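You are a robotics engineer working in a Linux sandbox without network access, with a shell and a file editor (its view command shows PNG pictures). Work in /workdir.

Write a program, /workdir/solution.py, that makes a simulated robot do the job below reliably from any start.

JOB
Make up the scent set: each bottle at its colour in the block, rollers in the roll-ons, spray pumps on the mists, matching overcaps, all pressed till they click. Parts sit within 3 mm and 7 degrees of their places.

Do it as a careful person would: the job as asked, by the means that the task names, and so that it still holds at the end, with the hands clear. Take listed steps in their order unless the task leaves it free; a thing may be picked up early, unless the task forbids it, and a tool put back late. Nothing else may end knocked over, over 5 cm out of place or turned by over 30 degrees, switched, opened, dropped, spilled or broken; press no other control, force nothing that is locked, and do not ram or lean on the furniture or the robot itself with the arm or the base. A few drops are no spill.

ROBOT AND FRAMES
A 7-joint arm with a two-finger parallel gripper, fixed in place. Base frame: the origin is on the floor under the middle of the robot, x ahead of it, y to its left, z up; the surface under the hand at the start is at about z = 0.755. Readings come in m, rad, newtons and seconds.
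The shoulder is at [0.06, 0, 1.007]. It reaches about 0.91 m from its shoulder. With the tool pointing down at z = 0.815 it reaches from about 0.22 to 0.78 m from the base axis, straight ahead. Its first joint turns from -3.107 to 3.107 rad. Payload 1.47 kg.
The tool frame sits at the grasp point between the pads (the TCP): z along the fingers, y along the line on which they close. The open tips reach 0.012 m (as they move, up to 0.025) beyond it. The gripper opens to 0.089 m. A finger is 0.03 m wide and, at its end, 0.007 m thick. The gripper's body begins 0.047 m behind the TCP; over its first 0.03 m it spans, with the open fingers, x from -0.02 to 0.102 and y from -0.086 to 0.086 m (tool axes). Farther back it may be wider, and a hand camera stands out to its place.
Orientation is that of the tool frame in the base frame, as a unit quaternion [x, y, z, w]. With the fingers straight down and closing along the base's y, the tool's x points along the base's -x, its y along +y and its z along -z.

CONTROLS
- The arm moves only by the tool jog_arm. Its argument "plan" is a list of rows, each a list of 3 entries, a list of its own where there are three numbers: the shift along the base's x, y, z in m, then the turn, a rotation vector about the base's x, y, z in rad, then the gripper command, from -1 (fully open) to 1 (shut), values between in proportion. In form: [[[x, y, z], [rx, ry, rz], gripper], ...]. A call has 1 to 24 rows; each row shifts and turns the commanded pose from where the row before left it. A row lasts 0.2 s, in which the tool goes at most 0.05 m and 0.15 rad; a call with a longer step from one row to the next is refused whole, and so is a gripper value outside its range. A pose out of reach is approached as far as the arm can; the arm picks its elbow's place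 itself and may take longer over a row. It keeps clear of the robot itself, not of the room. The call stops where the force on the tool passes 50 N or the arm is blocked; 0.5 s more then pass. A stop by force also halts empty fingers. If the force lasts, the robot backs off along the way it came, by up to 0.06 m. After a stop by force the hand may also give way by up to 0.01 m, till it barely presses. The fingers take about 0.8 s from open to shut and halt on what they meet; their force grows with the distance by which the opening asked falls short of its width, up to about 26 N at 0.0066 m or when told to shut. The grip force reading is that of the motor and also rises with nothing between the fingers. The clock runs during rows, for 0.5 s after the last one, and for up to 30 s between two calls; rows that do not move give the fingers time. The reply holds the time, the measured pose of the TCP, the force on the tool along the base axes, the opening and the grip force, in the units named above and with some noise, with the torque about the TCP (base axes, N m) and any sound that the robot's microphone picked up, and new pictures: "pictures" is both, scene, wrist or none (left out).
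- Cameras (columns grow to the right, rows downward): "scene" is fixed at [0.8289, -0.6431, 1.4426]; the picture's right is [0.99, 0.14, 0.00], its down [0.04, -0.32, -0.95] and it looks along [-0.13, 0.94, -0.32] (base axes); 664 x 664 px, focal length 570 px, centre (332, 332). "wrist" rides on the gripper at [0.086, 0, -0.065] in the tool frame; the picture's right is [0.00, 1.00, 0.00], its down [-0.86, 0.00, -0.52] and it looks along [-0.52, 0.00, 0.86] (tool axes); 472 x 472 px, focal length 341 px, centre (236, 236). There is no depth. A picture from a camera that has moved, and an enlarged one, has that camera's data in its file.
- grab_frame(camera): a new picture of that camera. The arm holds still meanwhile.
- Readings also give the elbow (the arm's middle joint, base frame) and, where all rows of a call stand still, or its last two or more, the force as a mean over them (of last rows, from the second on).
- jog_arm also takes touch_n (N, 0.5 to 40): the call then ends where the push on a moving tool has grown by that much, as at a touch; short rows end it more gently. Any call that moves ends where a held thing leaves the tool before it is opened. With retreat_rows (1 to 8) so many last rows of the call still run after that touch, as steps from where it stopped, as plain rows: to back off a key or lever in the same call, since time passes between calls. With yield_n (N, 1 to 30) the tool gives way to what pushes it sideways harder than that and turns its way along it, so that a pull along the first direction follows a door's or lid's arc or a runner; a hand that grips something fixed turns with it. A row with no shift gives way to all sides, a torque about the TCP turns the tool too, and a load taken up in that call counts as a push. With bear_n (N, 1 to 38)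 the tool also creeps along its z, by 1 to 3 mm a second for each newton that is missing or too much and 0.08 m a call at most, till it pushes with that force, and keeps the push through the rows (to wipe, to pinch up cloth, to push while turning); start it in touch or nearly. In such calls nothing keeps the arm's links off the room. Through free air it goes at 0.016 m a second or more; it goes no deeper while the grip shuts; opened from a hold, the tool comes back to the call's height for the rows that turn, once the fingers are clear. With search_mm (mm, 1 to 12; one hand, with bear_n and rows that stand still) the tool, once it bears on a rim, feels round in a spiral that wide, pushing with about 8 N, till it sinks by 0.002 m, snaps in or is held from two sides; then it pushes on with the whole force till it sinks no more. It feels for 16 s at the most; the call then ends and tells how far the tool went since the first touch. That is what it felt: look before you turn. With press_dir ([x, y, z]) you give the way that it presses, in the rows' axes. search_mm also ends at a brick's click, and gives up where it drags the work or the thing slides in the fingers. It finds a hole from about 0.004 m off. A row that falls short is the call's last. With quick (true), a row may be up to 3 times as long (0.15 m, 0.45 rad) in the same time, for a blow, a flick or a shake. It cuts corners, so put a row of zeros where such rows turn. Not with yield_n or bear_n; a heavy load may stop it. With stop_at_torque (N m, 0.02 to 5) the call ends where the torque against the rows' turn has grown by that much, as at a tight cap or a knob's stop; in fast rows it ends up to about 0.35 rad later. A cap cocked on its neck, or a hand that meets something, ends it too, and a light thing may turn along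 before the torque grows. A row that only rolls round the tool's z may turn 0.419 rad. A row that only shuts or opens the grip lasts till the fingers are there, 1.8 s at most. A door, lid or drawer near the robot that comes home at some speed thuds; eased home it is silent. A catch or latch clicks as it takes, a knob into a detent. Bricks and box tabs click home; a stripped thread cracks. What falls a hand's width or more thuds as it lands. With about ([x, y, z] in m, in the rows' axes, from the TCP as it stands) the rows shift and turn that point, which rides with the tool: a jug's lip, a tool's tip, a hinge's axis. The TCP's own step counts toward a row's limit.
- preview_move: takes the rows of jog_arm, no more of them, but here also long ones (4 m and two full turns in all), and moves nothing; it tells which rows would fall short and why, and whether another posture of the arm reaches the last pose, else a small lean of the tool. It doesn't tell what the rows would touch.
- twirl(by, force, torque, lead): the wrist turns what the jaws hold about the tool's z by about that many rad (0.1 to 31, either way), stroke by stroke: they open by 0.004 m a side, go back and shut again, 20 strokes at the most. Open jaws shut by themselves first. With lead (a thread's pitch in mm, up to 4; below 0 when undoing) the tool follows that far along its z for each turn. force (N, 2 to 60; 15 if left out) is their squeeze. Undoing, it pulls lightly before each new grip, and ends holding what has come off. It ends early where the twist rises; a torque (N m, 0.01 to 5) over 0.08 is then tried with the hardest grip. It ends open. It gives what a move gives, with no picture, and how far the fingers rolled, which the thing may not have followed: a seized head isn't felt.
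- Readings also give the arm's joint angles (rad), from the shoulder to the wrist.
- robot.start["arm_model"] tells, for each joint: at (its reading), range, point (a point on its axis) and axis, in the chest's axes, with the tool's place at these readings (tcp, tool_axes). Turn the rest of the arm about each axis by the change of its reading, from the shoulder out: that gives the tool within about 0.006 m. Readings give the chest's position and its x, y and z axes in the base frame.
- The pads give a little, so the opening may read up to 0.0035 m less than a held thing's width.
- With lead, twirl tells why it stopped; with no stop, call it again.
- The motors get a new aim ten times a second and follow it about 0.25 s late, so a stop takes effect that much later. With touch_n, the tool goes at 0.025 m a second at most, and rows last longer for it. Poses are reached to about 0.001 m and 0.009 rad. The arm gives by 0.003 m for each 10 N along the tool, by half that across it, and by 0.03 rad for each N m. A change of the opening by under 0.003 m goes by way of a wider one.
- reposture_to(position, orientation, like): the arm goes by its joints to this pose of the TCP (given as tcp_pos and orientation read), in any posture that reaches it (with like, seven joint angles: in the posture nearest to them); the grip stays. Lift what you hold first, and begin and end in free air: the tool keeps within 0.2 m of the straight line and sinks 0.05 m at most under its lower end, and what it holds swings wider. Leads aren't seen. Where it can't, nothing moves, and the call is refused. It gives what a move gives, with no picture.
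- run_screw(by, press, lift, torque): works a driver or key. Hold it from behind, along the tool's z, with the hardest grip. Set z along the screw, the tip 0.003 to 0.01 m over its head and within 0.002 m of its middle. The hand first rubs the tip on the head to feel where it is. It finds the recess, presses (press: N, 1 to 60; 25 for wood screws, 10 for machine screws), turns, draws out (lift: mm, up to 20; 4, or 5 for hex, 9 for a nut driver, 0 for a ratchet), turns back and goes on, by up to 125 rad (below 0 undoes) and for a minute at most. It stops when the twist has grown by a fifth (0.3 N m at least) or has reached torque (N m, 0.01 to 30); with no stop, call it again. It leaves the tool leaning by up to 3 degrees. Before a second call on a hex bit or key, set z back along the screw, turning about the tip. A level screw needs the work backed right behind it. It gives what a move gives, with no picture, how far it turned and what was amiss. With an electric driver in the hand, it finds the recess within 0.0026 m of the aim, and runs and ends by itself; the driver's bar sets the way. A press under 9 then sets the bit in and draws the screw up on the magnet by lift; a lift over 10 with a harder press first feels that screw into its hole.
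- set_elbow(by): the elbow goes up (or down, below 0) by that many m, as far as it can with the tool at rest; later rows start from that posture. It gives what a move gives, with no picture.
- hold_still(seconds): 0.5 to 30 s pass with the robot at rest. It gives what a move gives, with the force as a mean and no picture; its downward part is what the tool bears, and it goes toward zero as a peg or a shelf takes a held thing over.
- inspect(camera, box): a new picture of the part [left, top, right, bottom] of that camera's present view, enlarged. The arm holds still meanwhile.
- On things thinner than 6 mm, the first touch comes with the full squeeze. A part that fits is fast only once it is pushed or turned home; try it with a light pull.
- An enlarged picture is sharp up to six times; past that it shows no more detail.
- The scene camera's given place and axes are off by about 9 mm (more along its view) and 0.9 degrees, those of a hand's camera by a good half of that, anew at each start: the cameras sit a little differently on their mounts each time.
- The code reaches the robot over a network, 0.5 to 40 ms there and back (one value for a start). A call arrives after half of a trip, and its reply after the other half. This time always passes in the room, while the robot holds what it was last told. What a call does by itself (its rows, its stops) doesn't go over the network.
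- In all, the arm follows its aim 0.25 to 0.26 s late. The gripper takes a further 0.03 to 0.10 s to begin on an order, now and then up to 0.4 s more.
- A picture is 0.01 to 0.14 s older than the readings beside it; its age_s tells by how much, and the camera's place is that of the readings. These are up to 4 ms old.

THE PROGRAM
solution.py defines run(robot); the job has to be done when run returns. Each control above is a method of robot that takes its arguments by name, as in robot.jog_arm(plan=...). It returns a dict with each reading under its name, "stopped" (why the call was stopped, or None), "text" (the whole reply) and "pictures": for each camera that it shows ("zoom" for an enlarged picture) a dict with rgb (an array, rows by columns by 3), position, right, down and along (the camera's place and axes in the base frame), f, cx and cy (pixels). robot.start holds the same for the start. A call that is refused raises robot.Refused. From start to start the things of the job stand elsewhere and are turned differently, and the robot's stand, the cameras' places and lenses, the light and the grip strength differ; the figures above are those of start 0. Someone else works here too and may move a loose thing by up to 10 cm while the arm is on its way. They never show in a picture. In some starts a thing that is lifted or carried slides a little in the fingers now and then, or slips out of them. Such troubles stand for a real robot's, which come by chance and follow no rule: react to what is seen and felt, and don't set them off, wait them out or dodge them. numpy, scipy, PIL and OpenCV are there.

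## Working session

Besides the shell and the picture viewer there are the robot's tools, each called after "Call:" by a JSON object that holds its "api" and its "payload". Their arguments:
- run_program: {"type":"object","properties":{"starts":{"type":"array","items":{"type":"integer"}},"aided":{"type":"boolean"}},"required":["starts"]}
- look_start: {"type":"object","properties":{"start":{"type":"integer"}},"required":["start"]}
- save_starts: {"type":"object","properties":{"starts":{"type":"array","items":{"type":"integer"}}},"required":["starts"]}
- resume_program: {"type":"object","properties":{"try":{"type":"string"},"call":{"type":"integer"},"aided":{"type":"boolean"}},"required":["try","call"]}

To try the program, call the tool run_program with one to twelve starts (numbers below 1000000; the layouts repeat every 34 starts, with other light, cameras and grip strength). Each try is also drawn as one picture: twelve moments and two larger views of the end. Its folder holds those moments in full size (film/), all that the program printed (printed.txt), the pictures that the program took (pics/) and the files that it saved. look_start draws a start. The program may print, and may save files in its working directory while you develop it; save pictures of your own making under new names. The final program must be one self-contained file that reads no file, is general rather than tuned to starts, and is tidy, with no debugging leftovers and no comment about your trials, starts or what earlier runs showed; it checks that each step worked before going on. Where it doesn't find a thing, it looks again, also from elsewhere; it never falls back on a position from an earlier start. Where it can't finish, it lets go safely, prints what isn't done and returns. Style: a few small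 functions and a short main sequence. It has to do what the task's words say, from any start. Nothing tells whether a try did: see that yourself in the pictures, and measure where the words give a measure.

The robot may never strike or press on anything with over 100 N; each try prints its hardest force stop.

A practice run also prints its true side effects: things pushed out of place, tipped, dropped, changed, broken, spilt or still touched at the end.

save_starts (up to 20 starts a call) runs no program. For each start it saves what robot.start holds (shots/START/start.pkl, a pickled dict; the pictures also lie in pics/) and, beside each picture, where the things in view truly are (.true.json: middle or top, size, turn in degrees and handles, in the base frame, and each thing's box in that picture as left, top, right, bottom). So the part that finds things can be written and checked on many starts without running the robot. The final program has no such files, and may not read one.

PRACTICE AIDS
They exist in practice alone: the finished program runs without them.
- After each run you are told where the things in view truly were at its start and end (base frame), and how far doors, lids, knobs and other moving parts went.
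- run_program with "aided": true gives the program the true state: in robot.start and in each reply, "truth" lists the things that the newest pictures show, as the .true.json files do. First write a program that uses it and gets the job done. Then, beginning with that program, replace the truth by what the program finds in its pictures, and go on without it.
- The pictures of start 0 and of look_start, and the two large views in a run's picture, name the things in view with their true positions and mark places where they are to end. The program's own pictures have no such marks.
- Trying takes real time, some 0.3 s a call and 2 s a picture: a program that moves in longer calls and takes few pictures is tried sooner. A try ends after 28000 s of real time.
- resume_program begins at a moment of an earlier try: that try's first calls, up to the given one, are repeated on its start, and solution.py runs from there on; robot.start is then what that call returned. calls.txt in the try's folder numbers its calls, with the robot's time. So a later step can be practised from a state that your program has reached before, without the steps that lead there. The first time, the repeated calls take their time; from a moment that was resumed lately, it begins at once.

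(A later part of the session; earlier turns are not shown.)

View /tmp/m.png

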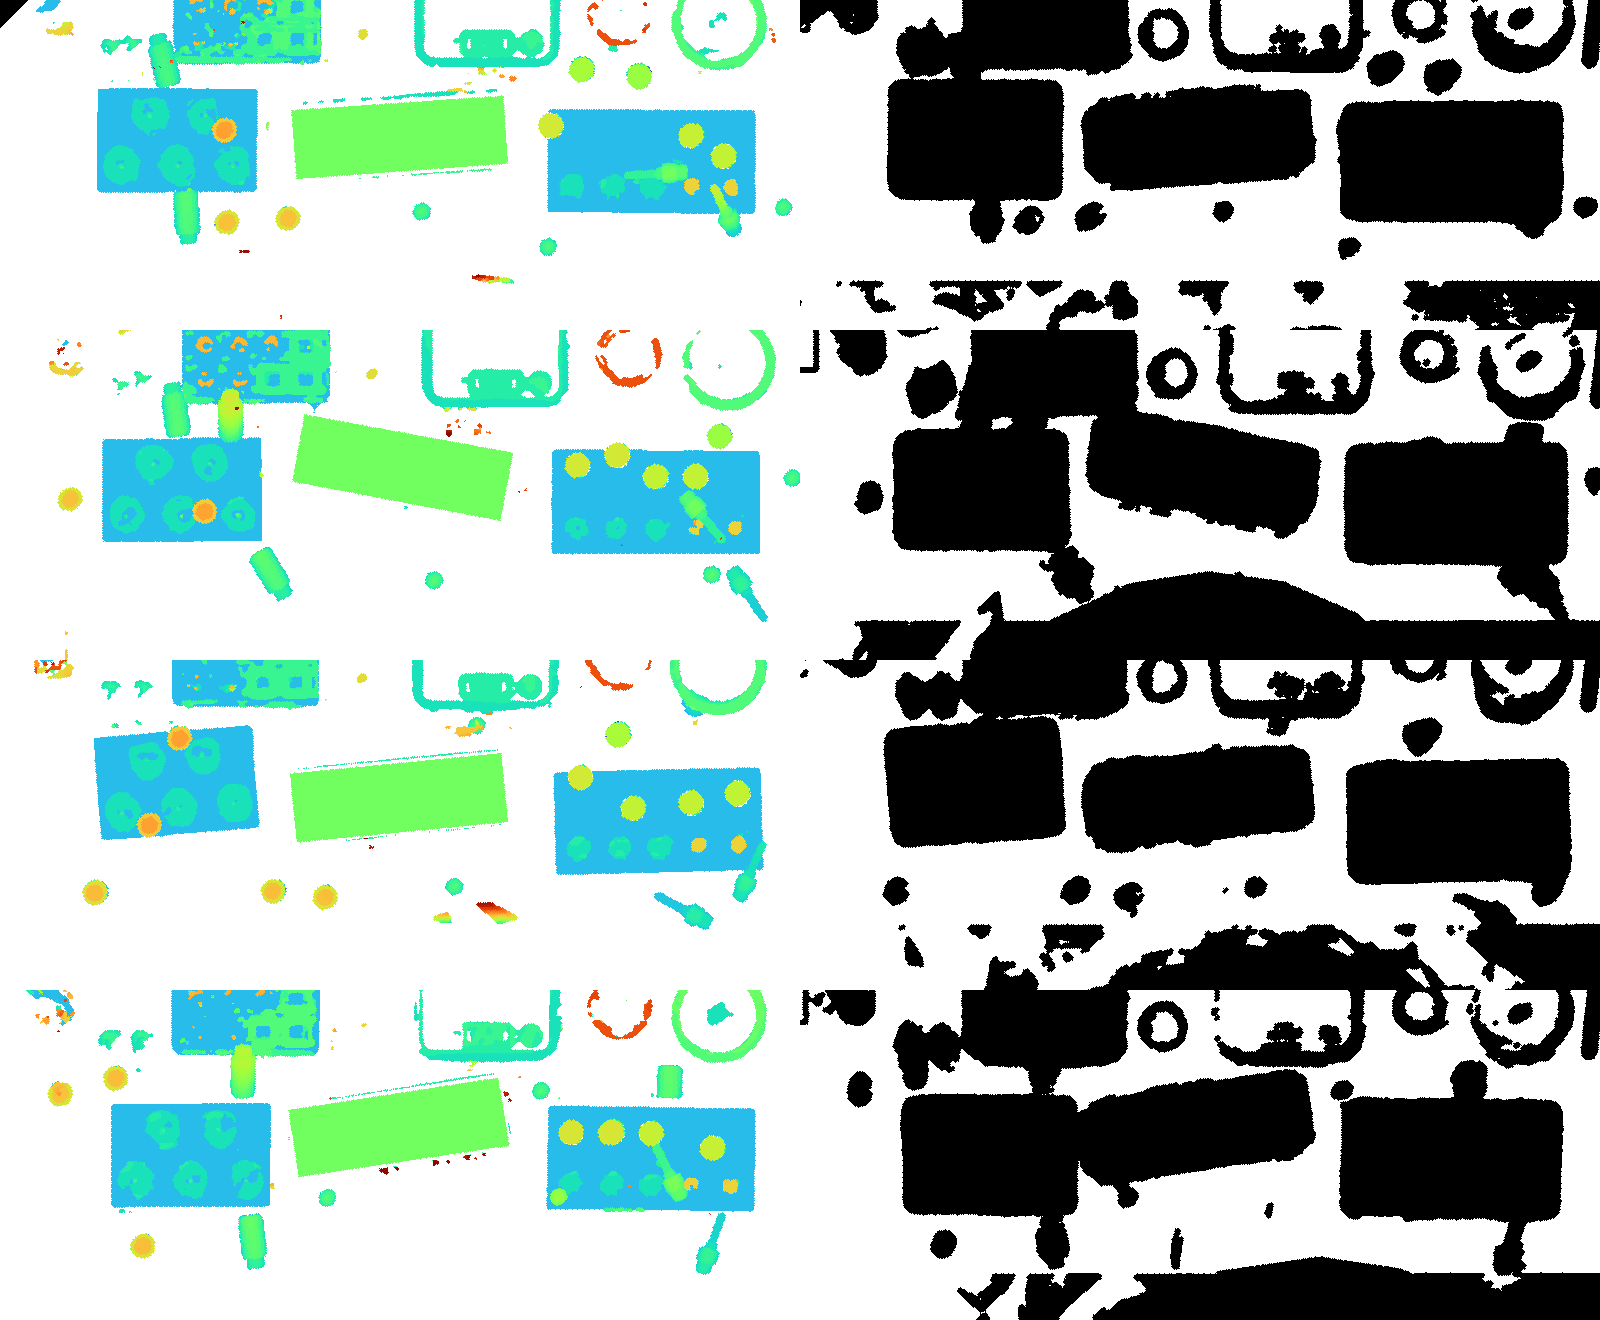

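```bash
cd /workdir; wc -l dev/sol.py; cat dev/sol.py
```

```text
717 dev/sol.py
"""Makes up the scent set: bottles into the block, then rollers, spray pumps and overcaps.

The wrist camera surveys the bench and is calibrated on the block's colour patches. Parts are
measured by fitting their turned outlines to close-ups from three sides; everything else on the
bench goes into a height map. Each grasp is chosen so that the hand is clear both at the part and
at its seat. A part that cannot be gripped that way is first laid down on a free spot.
"""
from dataclasses import dataclass, field, replace
from functools import cache
from itertools import product

import cv2
import numpy as np
from scipy.optimize import least_squares
from scipy.spatial.transform import Rotation

cv2.setNumThreads(1)
RNG = np.random.default_rng(0)
MM = 1e-3
UP = np.array([0.0, 0.0, 1.0])

# Hue in degrees, tolerance and least saturation of each colour after white balance.
COLOURS = {"pink": (340, 18, 0.33), "blue": (213, 18, 0.5), "yellow": (45, 8, 0.6),
           "purple": (263, 18, 0.33), "green": (135, 18, 0.3)}
WOOD = (32, 14, 0.3)

# The block: its top and the floor of its holes over the table, and offsets from the patches.
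BLOCK_TOP, HOLE_FLOOR, PITCH, HOLE_OFFSET = 27.5 * MM, 9 * MM, 50 * MM, 28.35 * MM
BLOCK_OUTLINE = np.array([[-130, -24], [130, -24], [130, 57], [-130, 57]]) * MM
BOARD_TOP = 9 * MM

# Maps of the bench: corner in the base frame, side and cell size.
MAP_CORNER, MAP_SIZE, CELL = np.array([-0.26, -0.3]), 1.26, 1.5 * MM

# The hand: pads in tool x and z, play beside a part, and heights over the table.
PAD_MIDDLE, PAD_SIZE = np.array([0, 5.5]) * MM, np.array([30, 39]) * MM
OPEN, PLAY = 0.089, 3.5 * MM
WRIST_LENGTH, TRAVEL_WRIST, HOVER = 0.288, 0.465, 0.105
STILL = np.zeros((2, 3))


class Setback(Exception):
    """A step did not work out and has to be tried afresh."""


# ---------------------------------------------------------------- geometry

def unit(v):
    v = np.asarray(v, float)
    return v / np.maximum(np.linalg.norm(v, axis=-1, keepdims=True), 1e-12)


def heading(angle):
    return np.stack([np.cos(angle), np.sin(angle), 0 * angle], -1)


def frame(z, x):
    """Axes as columns, with the given z and an x as near to the given one as can be."""
    z = unit(z)
    y = unit(np.cross(z, x))
    return np.stack([np.cross(y, z), y, z], -1)


def turn(rotvec):
    return Rotation.from_rotvec(rotvec).as_matrix()


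def apart(a, b):
    """Level distance between two points."""
    return np.linalg.norm(a[..., :2] - b[..., :2], axis=-1)


def ramp(value, zero, one):
    return np.clip((value - zero) / (one - zero), 0, 1)


def blur(image, sigma):
    return cv2.GaussianBlur(image, (0, 0), sigma)


def disc(radius):
    return cv2.getStructuringElement(cv2.MORPH_ELLIPSE, (2 * radius + 1,) * 2)


# ---------------------------------------------------------------- the parts

class Shape:
    """A turned part, given in mm by height over its foot and radius.

    rims are circles that show as edges, bands are (from, to, weight) stretches in the part's own
    colour, seat is the foot's final height over the table and entry where it meets its host.
    """

    def __init__(self, name, outline, rims, bands, seat, entry):
        self.name, self.seat, self.entry = name, seat * MM, entry * MM
        self.heights, self.radii = np.array(outline, float).T * MM
        self.length = self.heights[-1]
        marks = np.array([*side_marks(outline), *rim_marks(rims), *self.band_marks(bands)], np.float32)
        self.points, self.tangents = marks[:, :3] * MM, marks[:, 3:6] * MM
        self.on_side, self.paint = marks[:, 6], marks[:, 7]
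        self.visible = self.visibility()
        self.points[:, 0] -= self.length / 2

    def radius(self, height):
        return np.interp(height, self.heights, self.radii, left=0, right=0)

    def band_marks(self, bands):
        for low, high, weight in bands:
            for h, angle in product(np.linspace(low, high, 3), (-0.95, 0, 0.95)):
                r = self.radius(h * MM) / MM
                yield h, r * np.cos(angle), r * np.sin(angle), 0, 0, 0, 0, weight

    def visibility(self):
        """Which marks the part itself leaves in sight, for elevations in steps of 5 degrees."""
        elevation, way = np.radians(np.arange(-90, 91, 5))[:, None, None], np.arange(1, 60) * MM
        height = self.points[:, :1] + way * np.sin(elevation)
        radius = np.hypot(self.points[:, 1:2] + way * np.cos(elevation), self.points[:, 2:])
        return ~(radius < self.radius(height) - 0.25 * MM).any(2)

    def depth(self, axis):
        """How far the lowest point is under the middle."""
        rise = axis[..., 2:]
        return np.max(self.radii * np.sqrt(abs(1 - rise ** 2)) - (self.heights - self.length / 2) * rise, -1)


def side_marks(outline):
    for (h0, r0), (h1, r1) in zip(outline, outline[1:]):
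        count = int(np.ceil((h1 - h0) / 3.5)) if h1 - h0 > 2 else 0
        for step, side in product(range(count), (-1, 1)):
            dh, dr = (h1 - h0) / count, (r1 - r0) / count
            yield h0 + (step + 0.5) * dh, 0, side * (r0 + (step + 0.5) * dr), dh, 0, side * dr, 1, 0


def rim_marks(rims):
    for h, r in rims:
        step = np.pi / np.ceil(0.7 * r)
        for angle in np.arange(step / 2, 2 * np.pi, step):
            x, y = r * np.cos(angle), r * np.sin(angle)
            yield h, x, y, 0, -y * step, x * step, 0, 0


def overcap(height):
    return Shape("overcap", [(0, 12.4), (height - 1, 12.4), (height, 11.5)],
                 [(0, 12.4), (0, 9.6), (height - 0.7, 12.2)], [(2, height - 3, 1)], seat=57.5, entry=86)


BOTTLE = Shape("bottle", [(0, 10.5), (1.5, 12), (47.3, 12), (48, 11), (48, 7.2), (60, 7.2)],
               [(0.7, 11.4), (16.5, 12.1), (44.7, 12.1), (60, 7.1), (60, 4.9)],
               [(18, 43, 1), (3, 13, -0.5), (51, 59, -0.5)], seat=9, entry=27.5)
ROLLER = Shape("roller", [(0, 3.5), (1.8, 4.8), (7.3, 4.8), (7.3, 7.2), (16.8, 7.2), (19, 5.7), (19, 4.9),
                          (21.3, 3.7), (23, 0)],
               [(0.5, 4), (7.3, 7.2), (16.8, 7.2), (19, 5)], [(9, 16, 0.5), (17, 18.5, 1)], seat=61.7, entry=69)
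PUMP = Shape("spray pump", [(0, 1), (2, 1.6), (35, 1.6), (40, 4.2), (46, 4.2), (46, 9.4), (58.2, 9.4), (60, 7.6),
                            (60, 6.5), (71, 6.5), (72, 5.5)],
             [(0, 1), (46, 9.4), (58.5, 9.3), (71.5, 6.2)], [(3, 33, 0.5), (62, 71.7, 1)], seat=13.8, entry=69)
ROLL_ON_CAP, MIST_CAP = overcap(33), overcap(37)


@dataclass(eq=False)
class Part:
    """A part's middle and its axis from foot to top, in the base frame or, when held, the tool's."""
    shape: Shape
    colour: str | None
    middle: np.ndarray
    axis: np.ndarray
    score: float = 0.0
    blocked: list = field(default_factory=list)

    def cloud(self):
        """Points that fill the part."""
        height = np.linspace(0, self.shape.length, round(self.shape.length / (2 * MM)))[:, None, None]
        ring = heading(np.arange(16) * np.pi / 8) @ frame(self.axis, [0.3, 0.5, 0.1]).T
        offsets = self.shape.radius(height) * np.r_[ring, 0.55 * ring, 0.1 * ring[::4]]
        return np.concatenate(self.middle + (height - self.shape.length / 2) * self.axis + offsets)

    def covers(self, point, margin):
        return apart(self.cloud(), point).min() < margin

    def moved(self, position, axes):
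        return replace(self, middle=position + axes @ self.middle, axis=axes @ self.axis)

    def seen_from(self, position, axes):
        return self.moved(-axes.T @ position, axes.T)


# ---------------------------------------------------------------- pictures

@dataclass
class Lens:
    """How the wrist camera's true place and axes differ from the given ones, in tool axes."""
    shift: np.ndarray
    twist: np.ndarray
    white: np.ndarray
    fingers: np.ndarray = None


class View:
    def __init__(self, picture, tool_axes, lens):
        self.rgb, self.tool_axes, self.lens = picture["rgb"], tool_axes, lens
        self.given = np.array(picture["position"]), frame(picture["along"], picture["right"])
        self.f = picture["f"]
        self.matrix = np.array([[self.f, 0, picture["cx"] - 0.5], [0, self.f, picture["cy"] - 0.5], [0, 0, 1]])

    @property
    def eye(self):
        return self.given[0] + self.tool_axes @ self.lens.shift

    @property
    def projection(self):
        return self.matrix @ self.given[1].T @ self.tool_axes @ self.lens.twist.T @ self.tool_axes.T

    def image(self):
        return (self.rgb / self.lens.white).astype(np.float32)

    def project(self, points):
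        rays = (points - self.eye) @ self.projection.T
        return rays[..., :2] / np.maximum(rays[..., 2:], 1e-3)

    def on_level(self, pixels, level):
        rays = np.insert(np.asarray(pixels, float), 2, 1, axis=-1) @ np.linalg.inv(self.projection).T
        return self.eye + rays * (level - self.eye[2]) / rays[..., 2:]

    def resample(self, image, origin, right, down, size, outside=0):
        """The image as it falls on a plane, given by its first pixel and the steps to the next ones."""
        warp = self.projection @ np.stack([right, down, origin - self.eye], 1)
        return cv2.warpPerspective(image, warp, size, flags=cv2.INTER_LINEAR | cv2.WARP_INVERSE_MAP,
                                   borderValue=(outside,) * 4)

    def pixels(self, part):
        """Rows and columns at which a part shows."""
        pixels = self.project(part.cloud()).round().astype(int)
        return tuple(pixels[((pixels >= 0) & (pixels < len(self.rgb))).all(1)].T[::-1])

    def background(self, parts):
        """The pixels that show neither the open fingers nor these parts."""
        mask = np.zeros(self.rgb.shape[:2], np.uint8)
        for part in parts:
            mask[self.pixels(part)] = 1
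        return (cv2.dilate(mask, disc(4)) == 0) & ~self.lens.fingers


def likeness(image, colour):
    """How well each pixel matches a colour, given by name or as in COLOURS; None stands for white."""
    hue, saturation, value = cv2.split(cv2.cvtColor(image, cv2.COLOR_RGB2HSV))
    if colour is None:
        return ramp(saturation, 0.22, 0.13) * ramp(value, 0.28, 0.42)
    own, tolerance, least = COLOURS.get(colour, colour)
    off = abs((hue - own + 180) % 360 - 180) / tolerance
    return ramp(off, 1.25, 0.75) * ramp(saturation, least - 0.05, least + 0.05) * ramp(value, 0.05, 0.1)


def gradients(image):
    return cv2.Sobel(image, -1, 1, 0, scale=1 / 8), cv2.Sobel(image, -1, 0, 1, scale=1 / 8)


def edge_field(image):
    """Edge directions as doubled angles, with faint and strong edges brought to a like strength."""
    gx, gy = map(np.nan_to_num, gradients(blur(np.log(image + 0.1), 0.8)))
    doubled = cv2.merge([(gx * gx - gy * gy).sum(2), 2 * (gx * gy).sum(2)])
    strength = np.sqrt(np.hypot(doubled[..., 0], doubled[..., 1])) + 1e-6
    return doubled / (strength * (blur(strength, 3) + 0.5 * strength + 0.015))[..., None]


def white_blobs(image):
    """High on small white things, low on plain surfaces and straight edges."""
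    gx, gy = gradients(blur(np.log(image[..., 1] + 0.15), 0.7))
    xx, xy, yy = (blur(term, 3) for term in (gx * gx, gx * gy, gy * gy))
    weakest = np.sqrt(np.maximum((xx + yy) / 2 - np.hypot((xx - yy) / 2, xy), 0))
    return np.tanh(weakest / 0.04) * blur(likeness(image, None), 2) ** 2


# ---------------------------------------------------------------- fitting parts to pictures

class Focus:
    """Views re-aimed at one spot, in which many poses of a shape can be scored at once."""

    def __init__(self, views, spot, half, pixel, colour, softness):
        self.spot, self.size, tiles, cameras = spot, 2 * int(half / pixel), [], []
        for view in views:
            axes, distance = frame(spot - view.eye, view.tool_axes[:, 1]), np.linalg.norm(spot - view.eye)
            right, down = axes.T[:2] * pixel
            image = blur(view.image(), 0.4 * view.f * pixel / distance)
            image = view.resample(image, spot - (right + down) * self.size / 2, right, down, (self.size,) * 2, np.nan)
            tiles.append(blur(np.dstack([edge_field(image), likeness(np.nan_to_num(image), colour)]), softness))
            cameras.append((view.eye - spot, axes * [distance / pixel, distance / pixel, 1]))
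        self.tiles = np.concatenate(tiles)
        self.eyes, self.cameras = (np.array(column, np.float32) for column in zip(*cameras))

    def project(self, shape, middles, axes):
        """Pixels, tangents and visibility of the shape's marks, by view, pose and mark."""
        axes = axes.astype(np.float32)
        to_eye = self.eyes[:, None] - (middles - self.spot).astype(np.float32)
        along = np.sum(to_eye * axes, -1, keepdims=True)
        across = to_eye - along * axes
        distance = np.linalg.norm(across, axis=-1, keepdims=True) + 1e-6
        basis = np.stack([np.broadcast_to(axes, across.shape), across / distance, np.cross(axes, across) / distance], 2)
        basis = (basis @ self.cameras[:, None]).swapaxes(2, 3)
        bulge = shape.on_side * shape.points[:, 2] ** 3 / 2 / np.maximum(distance, 0.03) ** 2
        rays = basis @ shape.points.T + basis[..., 2:] * bulge[:, :, None] - (to_eye @ self.cameras)[..., None]
        x, y = np.moveaxis(rays[:, :, :2] / rays[:, :, 2:], 2, 0) + self.size / 2
        elevation = (np.arctan2(along - shape.points[:, 0], distance) * 36 / np.pi + 18.5).astype(int)
        tx, ty = np.moveaxis(basis[:, :, :2] @ shape.tangents.T, 2, 0)
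        return x, y, tx, ty, shape.visible[elevation, np.arange(len(shape.points))]

    def score(self, shape, middles, axes):
        x, y, tx, ty, seen = self.project(shape, middles, axes)
        y = y.clip(0, self.size - 1) + self.size * np.arange(len(y), dtype=np.float32)[:, None, None]
        found = cv2.remap(self.tiles, np.concatenate(x), np.concatenate(y), cv2.INTER_LINEAR).reshape(*x.shape, 3)
        length = np.hypot(tx, ty)
        agreement = (found[..., 0] * (ty * ty - tx * tx) - found[..., 1] * 2 * tx * ty) / (length + 1e-6)
        edges = (agreement * seen).sum(2) / (length * seen).sum(2)
        paint = (found[..., 2] * seen) @ shape.paint / (seen @ np.maximum(shape.paint, 0) + 1e-3)
        return (edges + 0.3 * paint).mean(0)


def climb(score, middles, axes, spreads, lever, keep=5, brood=40):
    """Random search that narrows round the best poses; returns the middle, axis and score of the best."""
    scores = score(middles, axes)
    for spread in spreads:
        best = np.argsort(-scores)[:keep]
        parents = RNG.choice(best, brood)
        new_middles = middles[parents] + RNG.normal(0, spread, (brood, 3))
        new_axes = unit(axes[parents] + RNG.normal(0, spread / lever, (brood, 3)))
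        middles, axes = np.r_[middles[best], new_middles], np.r_[axes[best], new_axes]
        scores = np.r_[scores[best], score(new_middles, new_axes)]
    best = scores.argmax()
    return middles[best], axes[best], scores[best]


def resting_poses(shape, spot, table, count=1500):
    """Random ways for the shape to stand, lie or lean over the spot."""
< truncated lines 334-446 >
...ock.yaw, [block.origin[2]] + [0] * 6 if lens else []]
    x = least_squares(misses, x, loss="soft_l1", x_scale=MM).x
    x = least_squares(misses, x, loss="cauchy", f_scale=0.7, x_scale=MM).x
    return np.median(abs(misses(x)))


def read_mists(block, views):
    """The two colours with the shorter word under their patch: MIST rather than ROLL-ON."""
    words = np.nanmedian([block.label(view) for view in views], 0)[46:62].reshape(16, 5, 100)
    ink = 1 - np.nanmin(words, 0) / np.nanpercentile(words, 90, axis=(0, 2))[:, None]
    ends = ink[:, 9:15].mean(1) + ink[:, -15:-9].mean(1)
    return tuple(block.order[index] for index in np.argsort(ends)[:2])


# ---------------------------------------------------------------- maps of the bench

def cells(points, cell=CELL):
    """Column and row of points in a map."""
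    return ((points[..., :2] - MAP_CORNER) / cell).round().astype(int).clip(0, round(MAP_SIZE / cell) - 1)


def overlay(views, images, level, cell=CELL):
    """Sum, sum of squares and count of the images as they fall on a level. Zero pixels do not count."""
    sums = np.zeros((3, *[round(MAP_SIZE / cell)] * 2), np.float32)
    for view, image in zip(views, images):
        corners = cells(view.on_level(list(product((0, len(image)), repeat=2)), level), cell)
        low, high = corners.min(0), corners.max(0) + 1
        tile = view.resample(image, np.append(MAP_CORNER + low * cell, level), *np.eye(3)[:2] * cell, high - low)
        for total, term in zip(sums, (tile, tile * tile, tile != 0)):
            total[low[1]:high[1], low[0]:high[0]] += term
    return sums


def average(views, measure, levels, parts=(), cell=CELL):
    """For each level, a map of the views' mean of a measure taken in their images."""
    images = [(measure(blur(view.image(), 0.6)) + 1e-3) * view.background(parts) for view in views]
    for level in levels:
        total, _, count = overlay(views, images, level, cell)
        yield total / (count + 0.3)


def likely_spots(views, table, colour, block):
    """Places where white parts or parts of a colour may be, the likeliest first."""
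    cell, levels, found = 3 * MM, table + np.array([13, 22, 32, 43, 75]) * MM, []
    measure = white_blobs if colour is None else lambda image: likeness(image, colour)
    for level, votes in zip(levels, average(views, measure, levels, cell=cell)):
        votes = blur(votes, 1.3) - 0.7 * blur(votes, 8)
        for row, column in np.argwhere((votes == cv2.dilate(votes, disc(3))) & (votes > 0.06)):
            found.append((votes[row, column], np.append(MAP_CORNER + cell * np.array([column, row]), level)))
    spots = []
    for _, spot in sorted(found, key=lambda item: -item[0]):
        x, y, _ = turn(-block.yaw * UP) @ (spot - block.origin)
        on_label = abs(x) < 0.13 and -0.022 < y < 0.008 and abs(spot[2] - block.origin[2]) < 0.01
        if not on_label and all(apart(spot, other) > 0.018 for other in spots):
            spots.append(spot)
    return spots


def height_map(views, table, block, parts):
    """Heights over the table of all but the block and the parts: where the views' details coincide."""
    details = []
    for view in views:
        grey = np.log(view.image() + 0.15).mean(2)
        details.append(np.tanh((blur(grey, 0.6) - blur(grey, 1.9)) / 0.05) * view.background(parts))
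    heights, best = 0.0, 0.05
    for height in np.r_[0:66:3, 66:136:4] * MM:
        total, squares, count = overlay(views, details, table + height)
        shared = blur((total * total - squares) / np.maximum(count * (count - 1), 1), 1.3)
        match = shared / (blur(squares / np.maximum(count, 1), 1.3) + 0.05) - 0.7 / np.sqrt(count + 0.1)
        heights, best = np.where(match > best, height, heights), np.maximum(best, match)
    heights = cv2.medianBlur(np.where(heights > BOARD_TOP + 4 * MM, heights, 0).astype(np.float32), 3)
    wood, = average(views, lambda image: likeness(image, WOOD), [table + BOARD_TOP], parts)
    boards = cv2.morphologyEx((wood > 0.5).astype(np.float32), cv2.MORPH_CLOSE, disc(8))
    return cv2.fillConvexPoly(np.maximum(heights, BOARD_TOP * boards), cells(block.outline(6 * MM)), 0)


def bare_table(views, table, parts):
    """The cells in which the views show plain, bright table top."""
    def plainness(image):
        slope = np.hypot(*gradients(blur(image[..., 1], 1)))
        return likeness(image, None) * ramp(slope, 0.03, 0.01) * ramp(image[..., 1], 0.5, 0.85)
    plain, = average(views, plainness, [table], parts)
    return cv2.morphologyEx((plain > 0.55).astype(np.uint8), cv2.MORPH_CLOSE, disc(2)) > 0


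def raised(heights, table, block, parts):
    """A height map with the block and the parts put in."""
    tops = np.zeros_like(heights)
    for cloud in map(Part.cloud, parts):
        np.maximum.at(tops, tuple(cells(cloud).T[::-1]), cloud[:, 2] - table)
    solid = cv2.fillConvexPoly(np.zeros_like(heights), cells(block.outline(2 * MM)), BLOCK_TOP)
    return np.max([heights, solid, cv2.dilate(tops, disc(2))], 0)


class Obstacles:
    """The heights round a place, shrunk and grown by several margins, to judge how clear the hand is."""
    MARGINS, WEIGHTS = (-2, 0, 2, 4, 7), np.array([4, 2, 0.9, 0.4, 0.2])

    def __init__(self, heights, table, place):
        self.low, high = cells(place - 0.25), cells(place + 0.25)
        near = heights[self.low[1]:high[1], self.low[0]:high[0]] + np.float32(table)
        self.layers = np.dstack([(cv2.erode if margin < 0 else cv2.dilate)(near, disc(abs(margin)))
                                 for margin in self.MARGINS])

    def cost(self, points):
        column, row = np.moveaxis((cells(points) - self.low).clip(0, np.array(self.layers.shape[1::-1]) - 1), -1, 0)
        overlap = (self.layers[row, column] - points[..., 2:]).max(-2)
        return ramp(overlap, -1.5 * MM, 0.5 * MM) @ self.WEIGHTS + 40 * overlap[..., 0].clip(0, None)


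# ---------------------------------------------------------------- the arm

class Arm:
    """The arm's kinematics, for many poses at once."""

    def __init__(self, start):
        model, chest = start["arm_model"], np.array(start["chest position"])
        self.zero, self.limits = np.array(model["at"]), np.array(model["range"]) + [0.1, -0.1]
        self.pivots, self.hinges = np.array(model["point"]) + chest, unit(model["axis"])
        self.tcp, self.tool_axes = np.array(model["tcp"]) + chest, np.array(model["tool_axes"]).T
        self.shoulder = self.pivots[0]

    def forward(self, joints):
        axes, shift, pivots, hinges = np.tile(np.eye(3), (len(joints), 1, 1)), 0, [], []
        for pivot, hinge, angles in zip(self.pivots, self.hinges, (joints - self.zero).T):
            pivots.append(axes @ pivot + shift)
            hinges.append(axes @ hinge)
            axes = axes @ turn(np.outer(angles, hinge))
            shift = pivots[-1] - axes @ pivot
        return axes @ self.tcp + shift, axes @ self.tool_axes, np.stack(pivots, 1), np.stack(hinges, 1)

    def solve(self, positions, axes):
        """Joint angles with the elbow up for each pose, and whether the pose is well within reach."""
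        wrists = positions - 0.2 * axes[:, :, 2] - self.shoulder
        rest = np.tile([0, 0.4, 0, 1.4, 0, 0.9, 0], (len(positions), 1))
        rest[:, 0] = np.arctan2(wrists[:, 1], wrists[:, 0])
        joints = rest.copy()
        for step in range(40):
            tcp, reached, pivots, hinges = self.forward(joints)
            fingers = reached[:, :, 2]
            slopes = np.dstack([np.cross(hinges, tcp[:, None] - pivots), np.cross(hinges, fingers[:, None]) / 4])[:, :6]
            pull = (rest - joints)[:, :6] * [0, 0, 0.15, 0, 0.1, 0] * (step < 32)
            miss = np.c_[positions - tcp, (axes[:, :, 2] - fingers) / 4] - np.einsum("nji,nj->ni", slopes, pull)
            damped = np.linalg.solve(slopes.swapaxes(1, 2) @ slopes + 2e-4 * np.eye(6), miss[..., None])
            change = pull + (slopes @ damped)[..., 0]
            change *= 0.35 / np.maximum(abs(change).max(1, keepdims=True), 0.35)
            joints[:, :6] = (joints[:, :6] + change).clip(*self.limits[:6].T)
        joints[:, 6] = np.arctan2(*(np.sum(axes[:, :, 0] * reached[:, :, index], 1) for index in (1, 0)))
        span = np.linalg.norm(pivots[:, 5] - self.shoulder, axis=1)
        within = (np.linalg.norm(miss, axis=1) < 2 * MM) & (abs(joints[:, 6]) < self.limits[6, 1] - 0.1)
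        return joints, within & (0.24 < span) & (span < 0.642)

    def outward(self, point):
        return unit((point - self.shoulder) * [1, 1, 0])

    def drawn_in(self, wrist):
        """The wrist's place, moved level towards the shoulder as far as is needed to reach it with ease."""
        reach = np.sqrt(0.625 ** 2 - (wrist - self.shoulder)[2] ** 2)
        return wrist - self.outward(wrist) * max(0, apart(wrist, self.shoulder) - reach)


@cache
def hand_points(opening):
    """Points on the outside of the fingers, the gripper's body and the camera, in the tool frame."""
    pad = [(x, 25) for x in range(-15, 16, 5)] + list(product((-15, 15), (19, 12, 4, -5, -14)))
    finger = [(x, y, z) for x, z in pad for y in (0, 7)] + list(product((-8, 0, 8), [13], (17, 5)))
    finger += [(side * x, y, z) for side in (-1, 1) for x, y, z in ((14, 18, -22), (6, 28, -28), (6, 39, -37), (6, 50, -46))]
    fingers = [(x, side * (opening / MM / 2 + y), z) for x, y, z in finger for side in (-1, 1)]
    body = [(side * x, y, z) for side in (-1, 1) for x, z in ((22, -45), (38, -90), (44, -150)) for y in range(-52, 53, 13)]
    boxes = list(product((-57, 77, 110), (-22, 0, 22), (-64, -85, -105)))
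    return np.array(fingers + body + boxes) * MM


class Hand:
    """Moves the tool and takes the wrist camera's pictures."""

    def __init__(self, robot):
        self.robot, self.state, self.arm = robot, robot.start, Arm(robot.start)
        self.opening, self.held_width, self.table = OPEN, None, 0.755
        self.lens = Lens(np.zeros(3), np.eye(3), np.ones(3))
        picture = robot.start["pictures"]["wrist"]
        self.eye = self.axes.T @ (picture["position"] - self.position)
        self.camera = {**picture, "axes": self.axes.T @ frame(picture["along"], picture["right"])}

    @property
    def position(self):
        return np.array(self.state["tcp_pos"])

    @property
    def axes(self):
        return Rotation.from_quat(self.state["orientation"]).as_matrix()

    def call(self, control, **arguments):
        try:
            self.state = control(**arguments)
        except self.robot.Refused as refusal:
            raise Setback(f"a move was refused: {refusal}")
        if self.held_width and self.state["gripper_width"] < max(self.held_width - 5 * MM, 0.6 * MM):
            self.held_width = None
            raise Setback("the part slipped out of the fingers")
        return self.state

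    def jog(self, rows, **options):
        plan = [[list(map(float, shift)), list(map(float, rotvec)), 1 - 2 * self.opening / OPEN] for shift, rotvec in rows]
        return self.call(self.robot.jog_arm, plan=plan, **options)

    def move(self, position, axes=None, step=0.035, **options):
        """Goes in a straight line and returns how far the tool stays from the goal."""
        shift = position - self.position
        rotvec = np.zeros(3) if axes is None else Rotation.from_matrix(axes @ self.axes.T).as_rotvec()
        count = int(max(np.linalg.norm(shift) / step, np.linalg.norm(rotvec) / 0.12)) + 1
        self.jog([(shift / count, rotvec / count)] * count, **options)
        return np.linalg.norm(position - self.position)

    def grip(self, opening):
        self.opening, self.held_width = min(opening, OPEN), None
        return self.jog([STILL])["gripper_width"]

    def press(self, force):
        """Pushes straight down, feeling for the opening if the held part bears on a rim."""
        return self.jog([STILL] * 5, bear_n=force, search_mm=4, press_dir=[0, 0, -1])

    def aloft(self, position, axes):
        """The pose raised to the height at which the hand travels, and drawn in if out of reach there."""
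        wrist = position - WRIST_LENGTH * axes[:, 2]
        wrist[2] = max(wrist[2], self.table + TRAVEL_WRIST)
        return self.arm.drawn_in(wrist) + WRIST_LENGTH * axes[:, 2]

    def travel(self, position, axes):
        position = self.aloft(position, axes)
        joints, within = self.arm.solve(position[None], axes[None])
        if not within[0]:
            raise Setback("a pose is out of reach")
        self.call(self.robot.reposture_to, position=position.tolist(), like=joints[0].tolist(),
                  orientation=Rotation.from_matrix(axes).as_quat().tolist())
        if np.linalg.norm(self.position - position) > 0.01:
            raise Setback("the arm was stopped on its way")

    def hover(self, position, axes, held=None):
        """The position from which the hand, and what it holds, come straight down over everything near."""
        points = hand_points(OPEN) if held is None else np.r_[hand_points(OPEN), held.cloud()]
        lift = self.table + HOVER - position[..., 2] - (axes[..., 2, :] @ points.T).min(-1)
        return position + np.multiply.outer(np.maximum(lift, 0.01), UP)

    def rise(self, held=None):
        self.move(self.hover(self.position, self.axes, held), step=0.025)
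        self.move(self.aloft(self.position, self.axes))

    def station(self, eye, bearing, pitch=0.0):
        """Takes a picture from a place, looking down and pitched towards the bearing."""
        along = bearing * np.sin(pitch) - UP * np.cos(pitch)
        axes = frame(along, np.cross(bearing, UP)) @ self.camera["axes"].T
        self.travel(eye - axes @ self.eye, axes)
        return View(self.robot.grab_frame(camera="wrist")["pictures"]["wrist"], self.axes, self.lens)

    def close_up(self, spot, half):
        """An enlarged picture of a spot from where the hand is, or None if it is out of view."""
        ray = self.camera["axes"].T @ (self.axes.T @ (spot - self.position) - self.eye)
        size = len(self.camera["rgb"])
        pixel, reach = self.camera["f"] * ray[:2] / ray[2] + size / 2, min(self.camera["f"] * half / ray[2], size / 2)
        if ray[2] < 0 or abs(pixel - size / 2).max() > 0.45 * size:
            return None
        pixel = pixel.clip(reach, size - reach)
        reply = self.robot.inspect(camera="wrist", box=np.r_[pixel - reach, pixel + reach].tolist())
        return View(reply["pictures"]["zoom"], self.axes, self.lens)

    def look_round(self, spot):
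        """Close-ups of a spot from three sides."""
        wrist = self.arm.drawn_in(np.append(spot[:2], self.table + TRAVEL_WRIST))
        for roll in np.array([1.6, 0, -1.6]) * np.copysign(1, self.state["joint angles"][6]):
            axes = frame(spot - wrist, self.arm.outward(spot)) @ turn(roll * UP)
            self.travel(wrist + axes @ [0.035, 0, WRIST_LENGTH], axes)
            if view := self.close_up(spot, 0.07):
                yield view
```

```bash
cd /workdir; cat dev/data2.py; cat dev/data.py; ls dev runs
```

```text
import pickle,numpy as np
from sol import *
from data import kind,montage,STARTS
def old(s):
    log=pickle.load(open(f'/workdir/runs/010_start{s}/log.pkl','rb')); lens=Lens(np.zeros(3),np.eye(3),np.ones(3))
    views=[View(l[1],Rotation.from_quat(l[2]['orientation']).as_matrix(),lens) for l in log]
    sv=[v for v,l in zip(views,log) if l[0]=='survey']
    px=np.concatenate([v.rgb[::8,::8].reshape(-1,3) for v in sv]).astype(float); g=px.mean(1)
    lo,hi=np.percentile(g,[70,95]); lens.white=px[(g>lo)&(g<hi)].mean(0)
    lens.fingers=cv2.dilate((np.median([v.rgb[...,1] for v in sv],0)<0.35*lens.white[1]).astype(np.uint8),disc(6))>0
    vs=[v for v,l in zip(views,log) if l[0] in('survey','block')]
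    sg=[p for v in vs for p in patches(v,0.755+BLOCK_TOP)]; b=guess_block(sg,0.755+BLOCK_TOP); e=fit_block(b,sg,lens)
    return views,sv,lens,b,log,log[0][3],sg,e
import pickle,glob,numpy as np
from vis import *
STARTS=[0,1,3,4,5,6,7,8,12,16,26,27]
def load(run):
    log=pickle.load(open(f'/workdir/runs/{run}/log.pkl','rb')); lens=Lens()
    views=[View(l[1],lens) for l in log]
    px=np.concatenate([v.rgb[::8,::8].reshape(-1,3) for v in views]).astype(float); g=px.mean(1)
    lo,hi=np.percentile(g,[70,95]); lens.white=px[(g>lo)&(g<hi)].mean(0)
    truth=max((l[3] for l in log),key=len)
    return views,lens,truth,log
def loadc(s):
    views,lens,truth,log=load(f'010_start{s}'); x=pickle.load(open('/workdir/dev/calib.pkl','rb'))[s][0]
    lens.shift=x[4:7]; lens.turn=turn(x[7:]); return views,lens,truth,log,x
def kind(o):
    n=o['name'].split()
    if n[-1]=='bottle' and 'scent' in n: return 'bottle',n[0]
    if n[-1]=='plug': return 'roller',None
    if n[-1]=='pump': return 'pump',None
    if n[-1]=='overcap': return ('cap37' if o['size'][2]>0.035 else 'cap33'),n[0]
    return None,None
def axes(o):
    t=np.radians(o['tilt']); return np.array([heading(np.radians(o['yaw']+d))*np.sin(t)+UP*np.cos(t) for d in range(0,360,15)])
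def montage(ims,n,path='/tmp/m.png'):
    from PIL import Image
    ims=list(ims)
    while len(ims)%n: ims.append(ims[0]*0)
    Image.fromarray(np.concatenate([np.concatenate(ims[i:i+n],1) for i in range(0,len(ims),n)])).save(path)
dev:
__pycache__
calib.pkl
cand.py
data.py
data2.py
exp.py
fit.py
fits.pkl
kin.py
relief.py
sol.py
sweep.py
t1.py
t10.py
t11.py
t12.py
t13.py
t14.py
t15.py
t16.py
t17.py
t18.py
t19.py
t2.py
t3.py
t4.py
t5.py
t6.py
t6b.py
t7.py
t8.py
t9.py
vis.py

runs:
002_start1
004_start0
005_start0
006_start0
006_start5
006_start6
006_start7
007_start0
008_start0
009_start0
010_start0
010_start1
010_start12
010_start16
010_start26
010_start27
010_start3
010_start4
010_start5
010_start6
010_start7
010_start8
```

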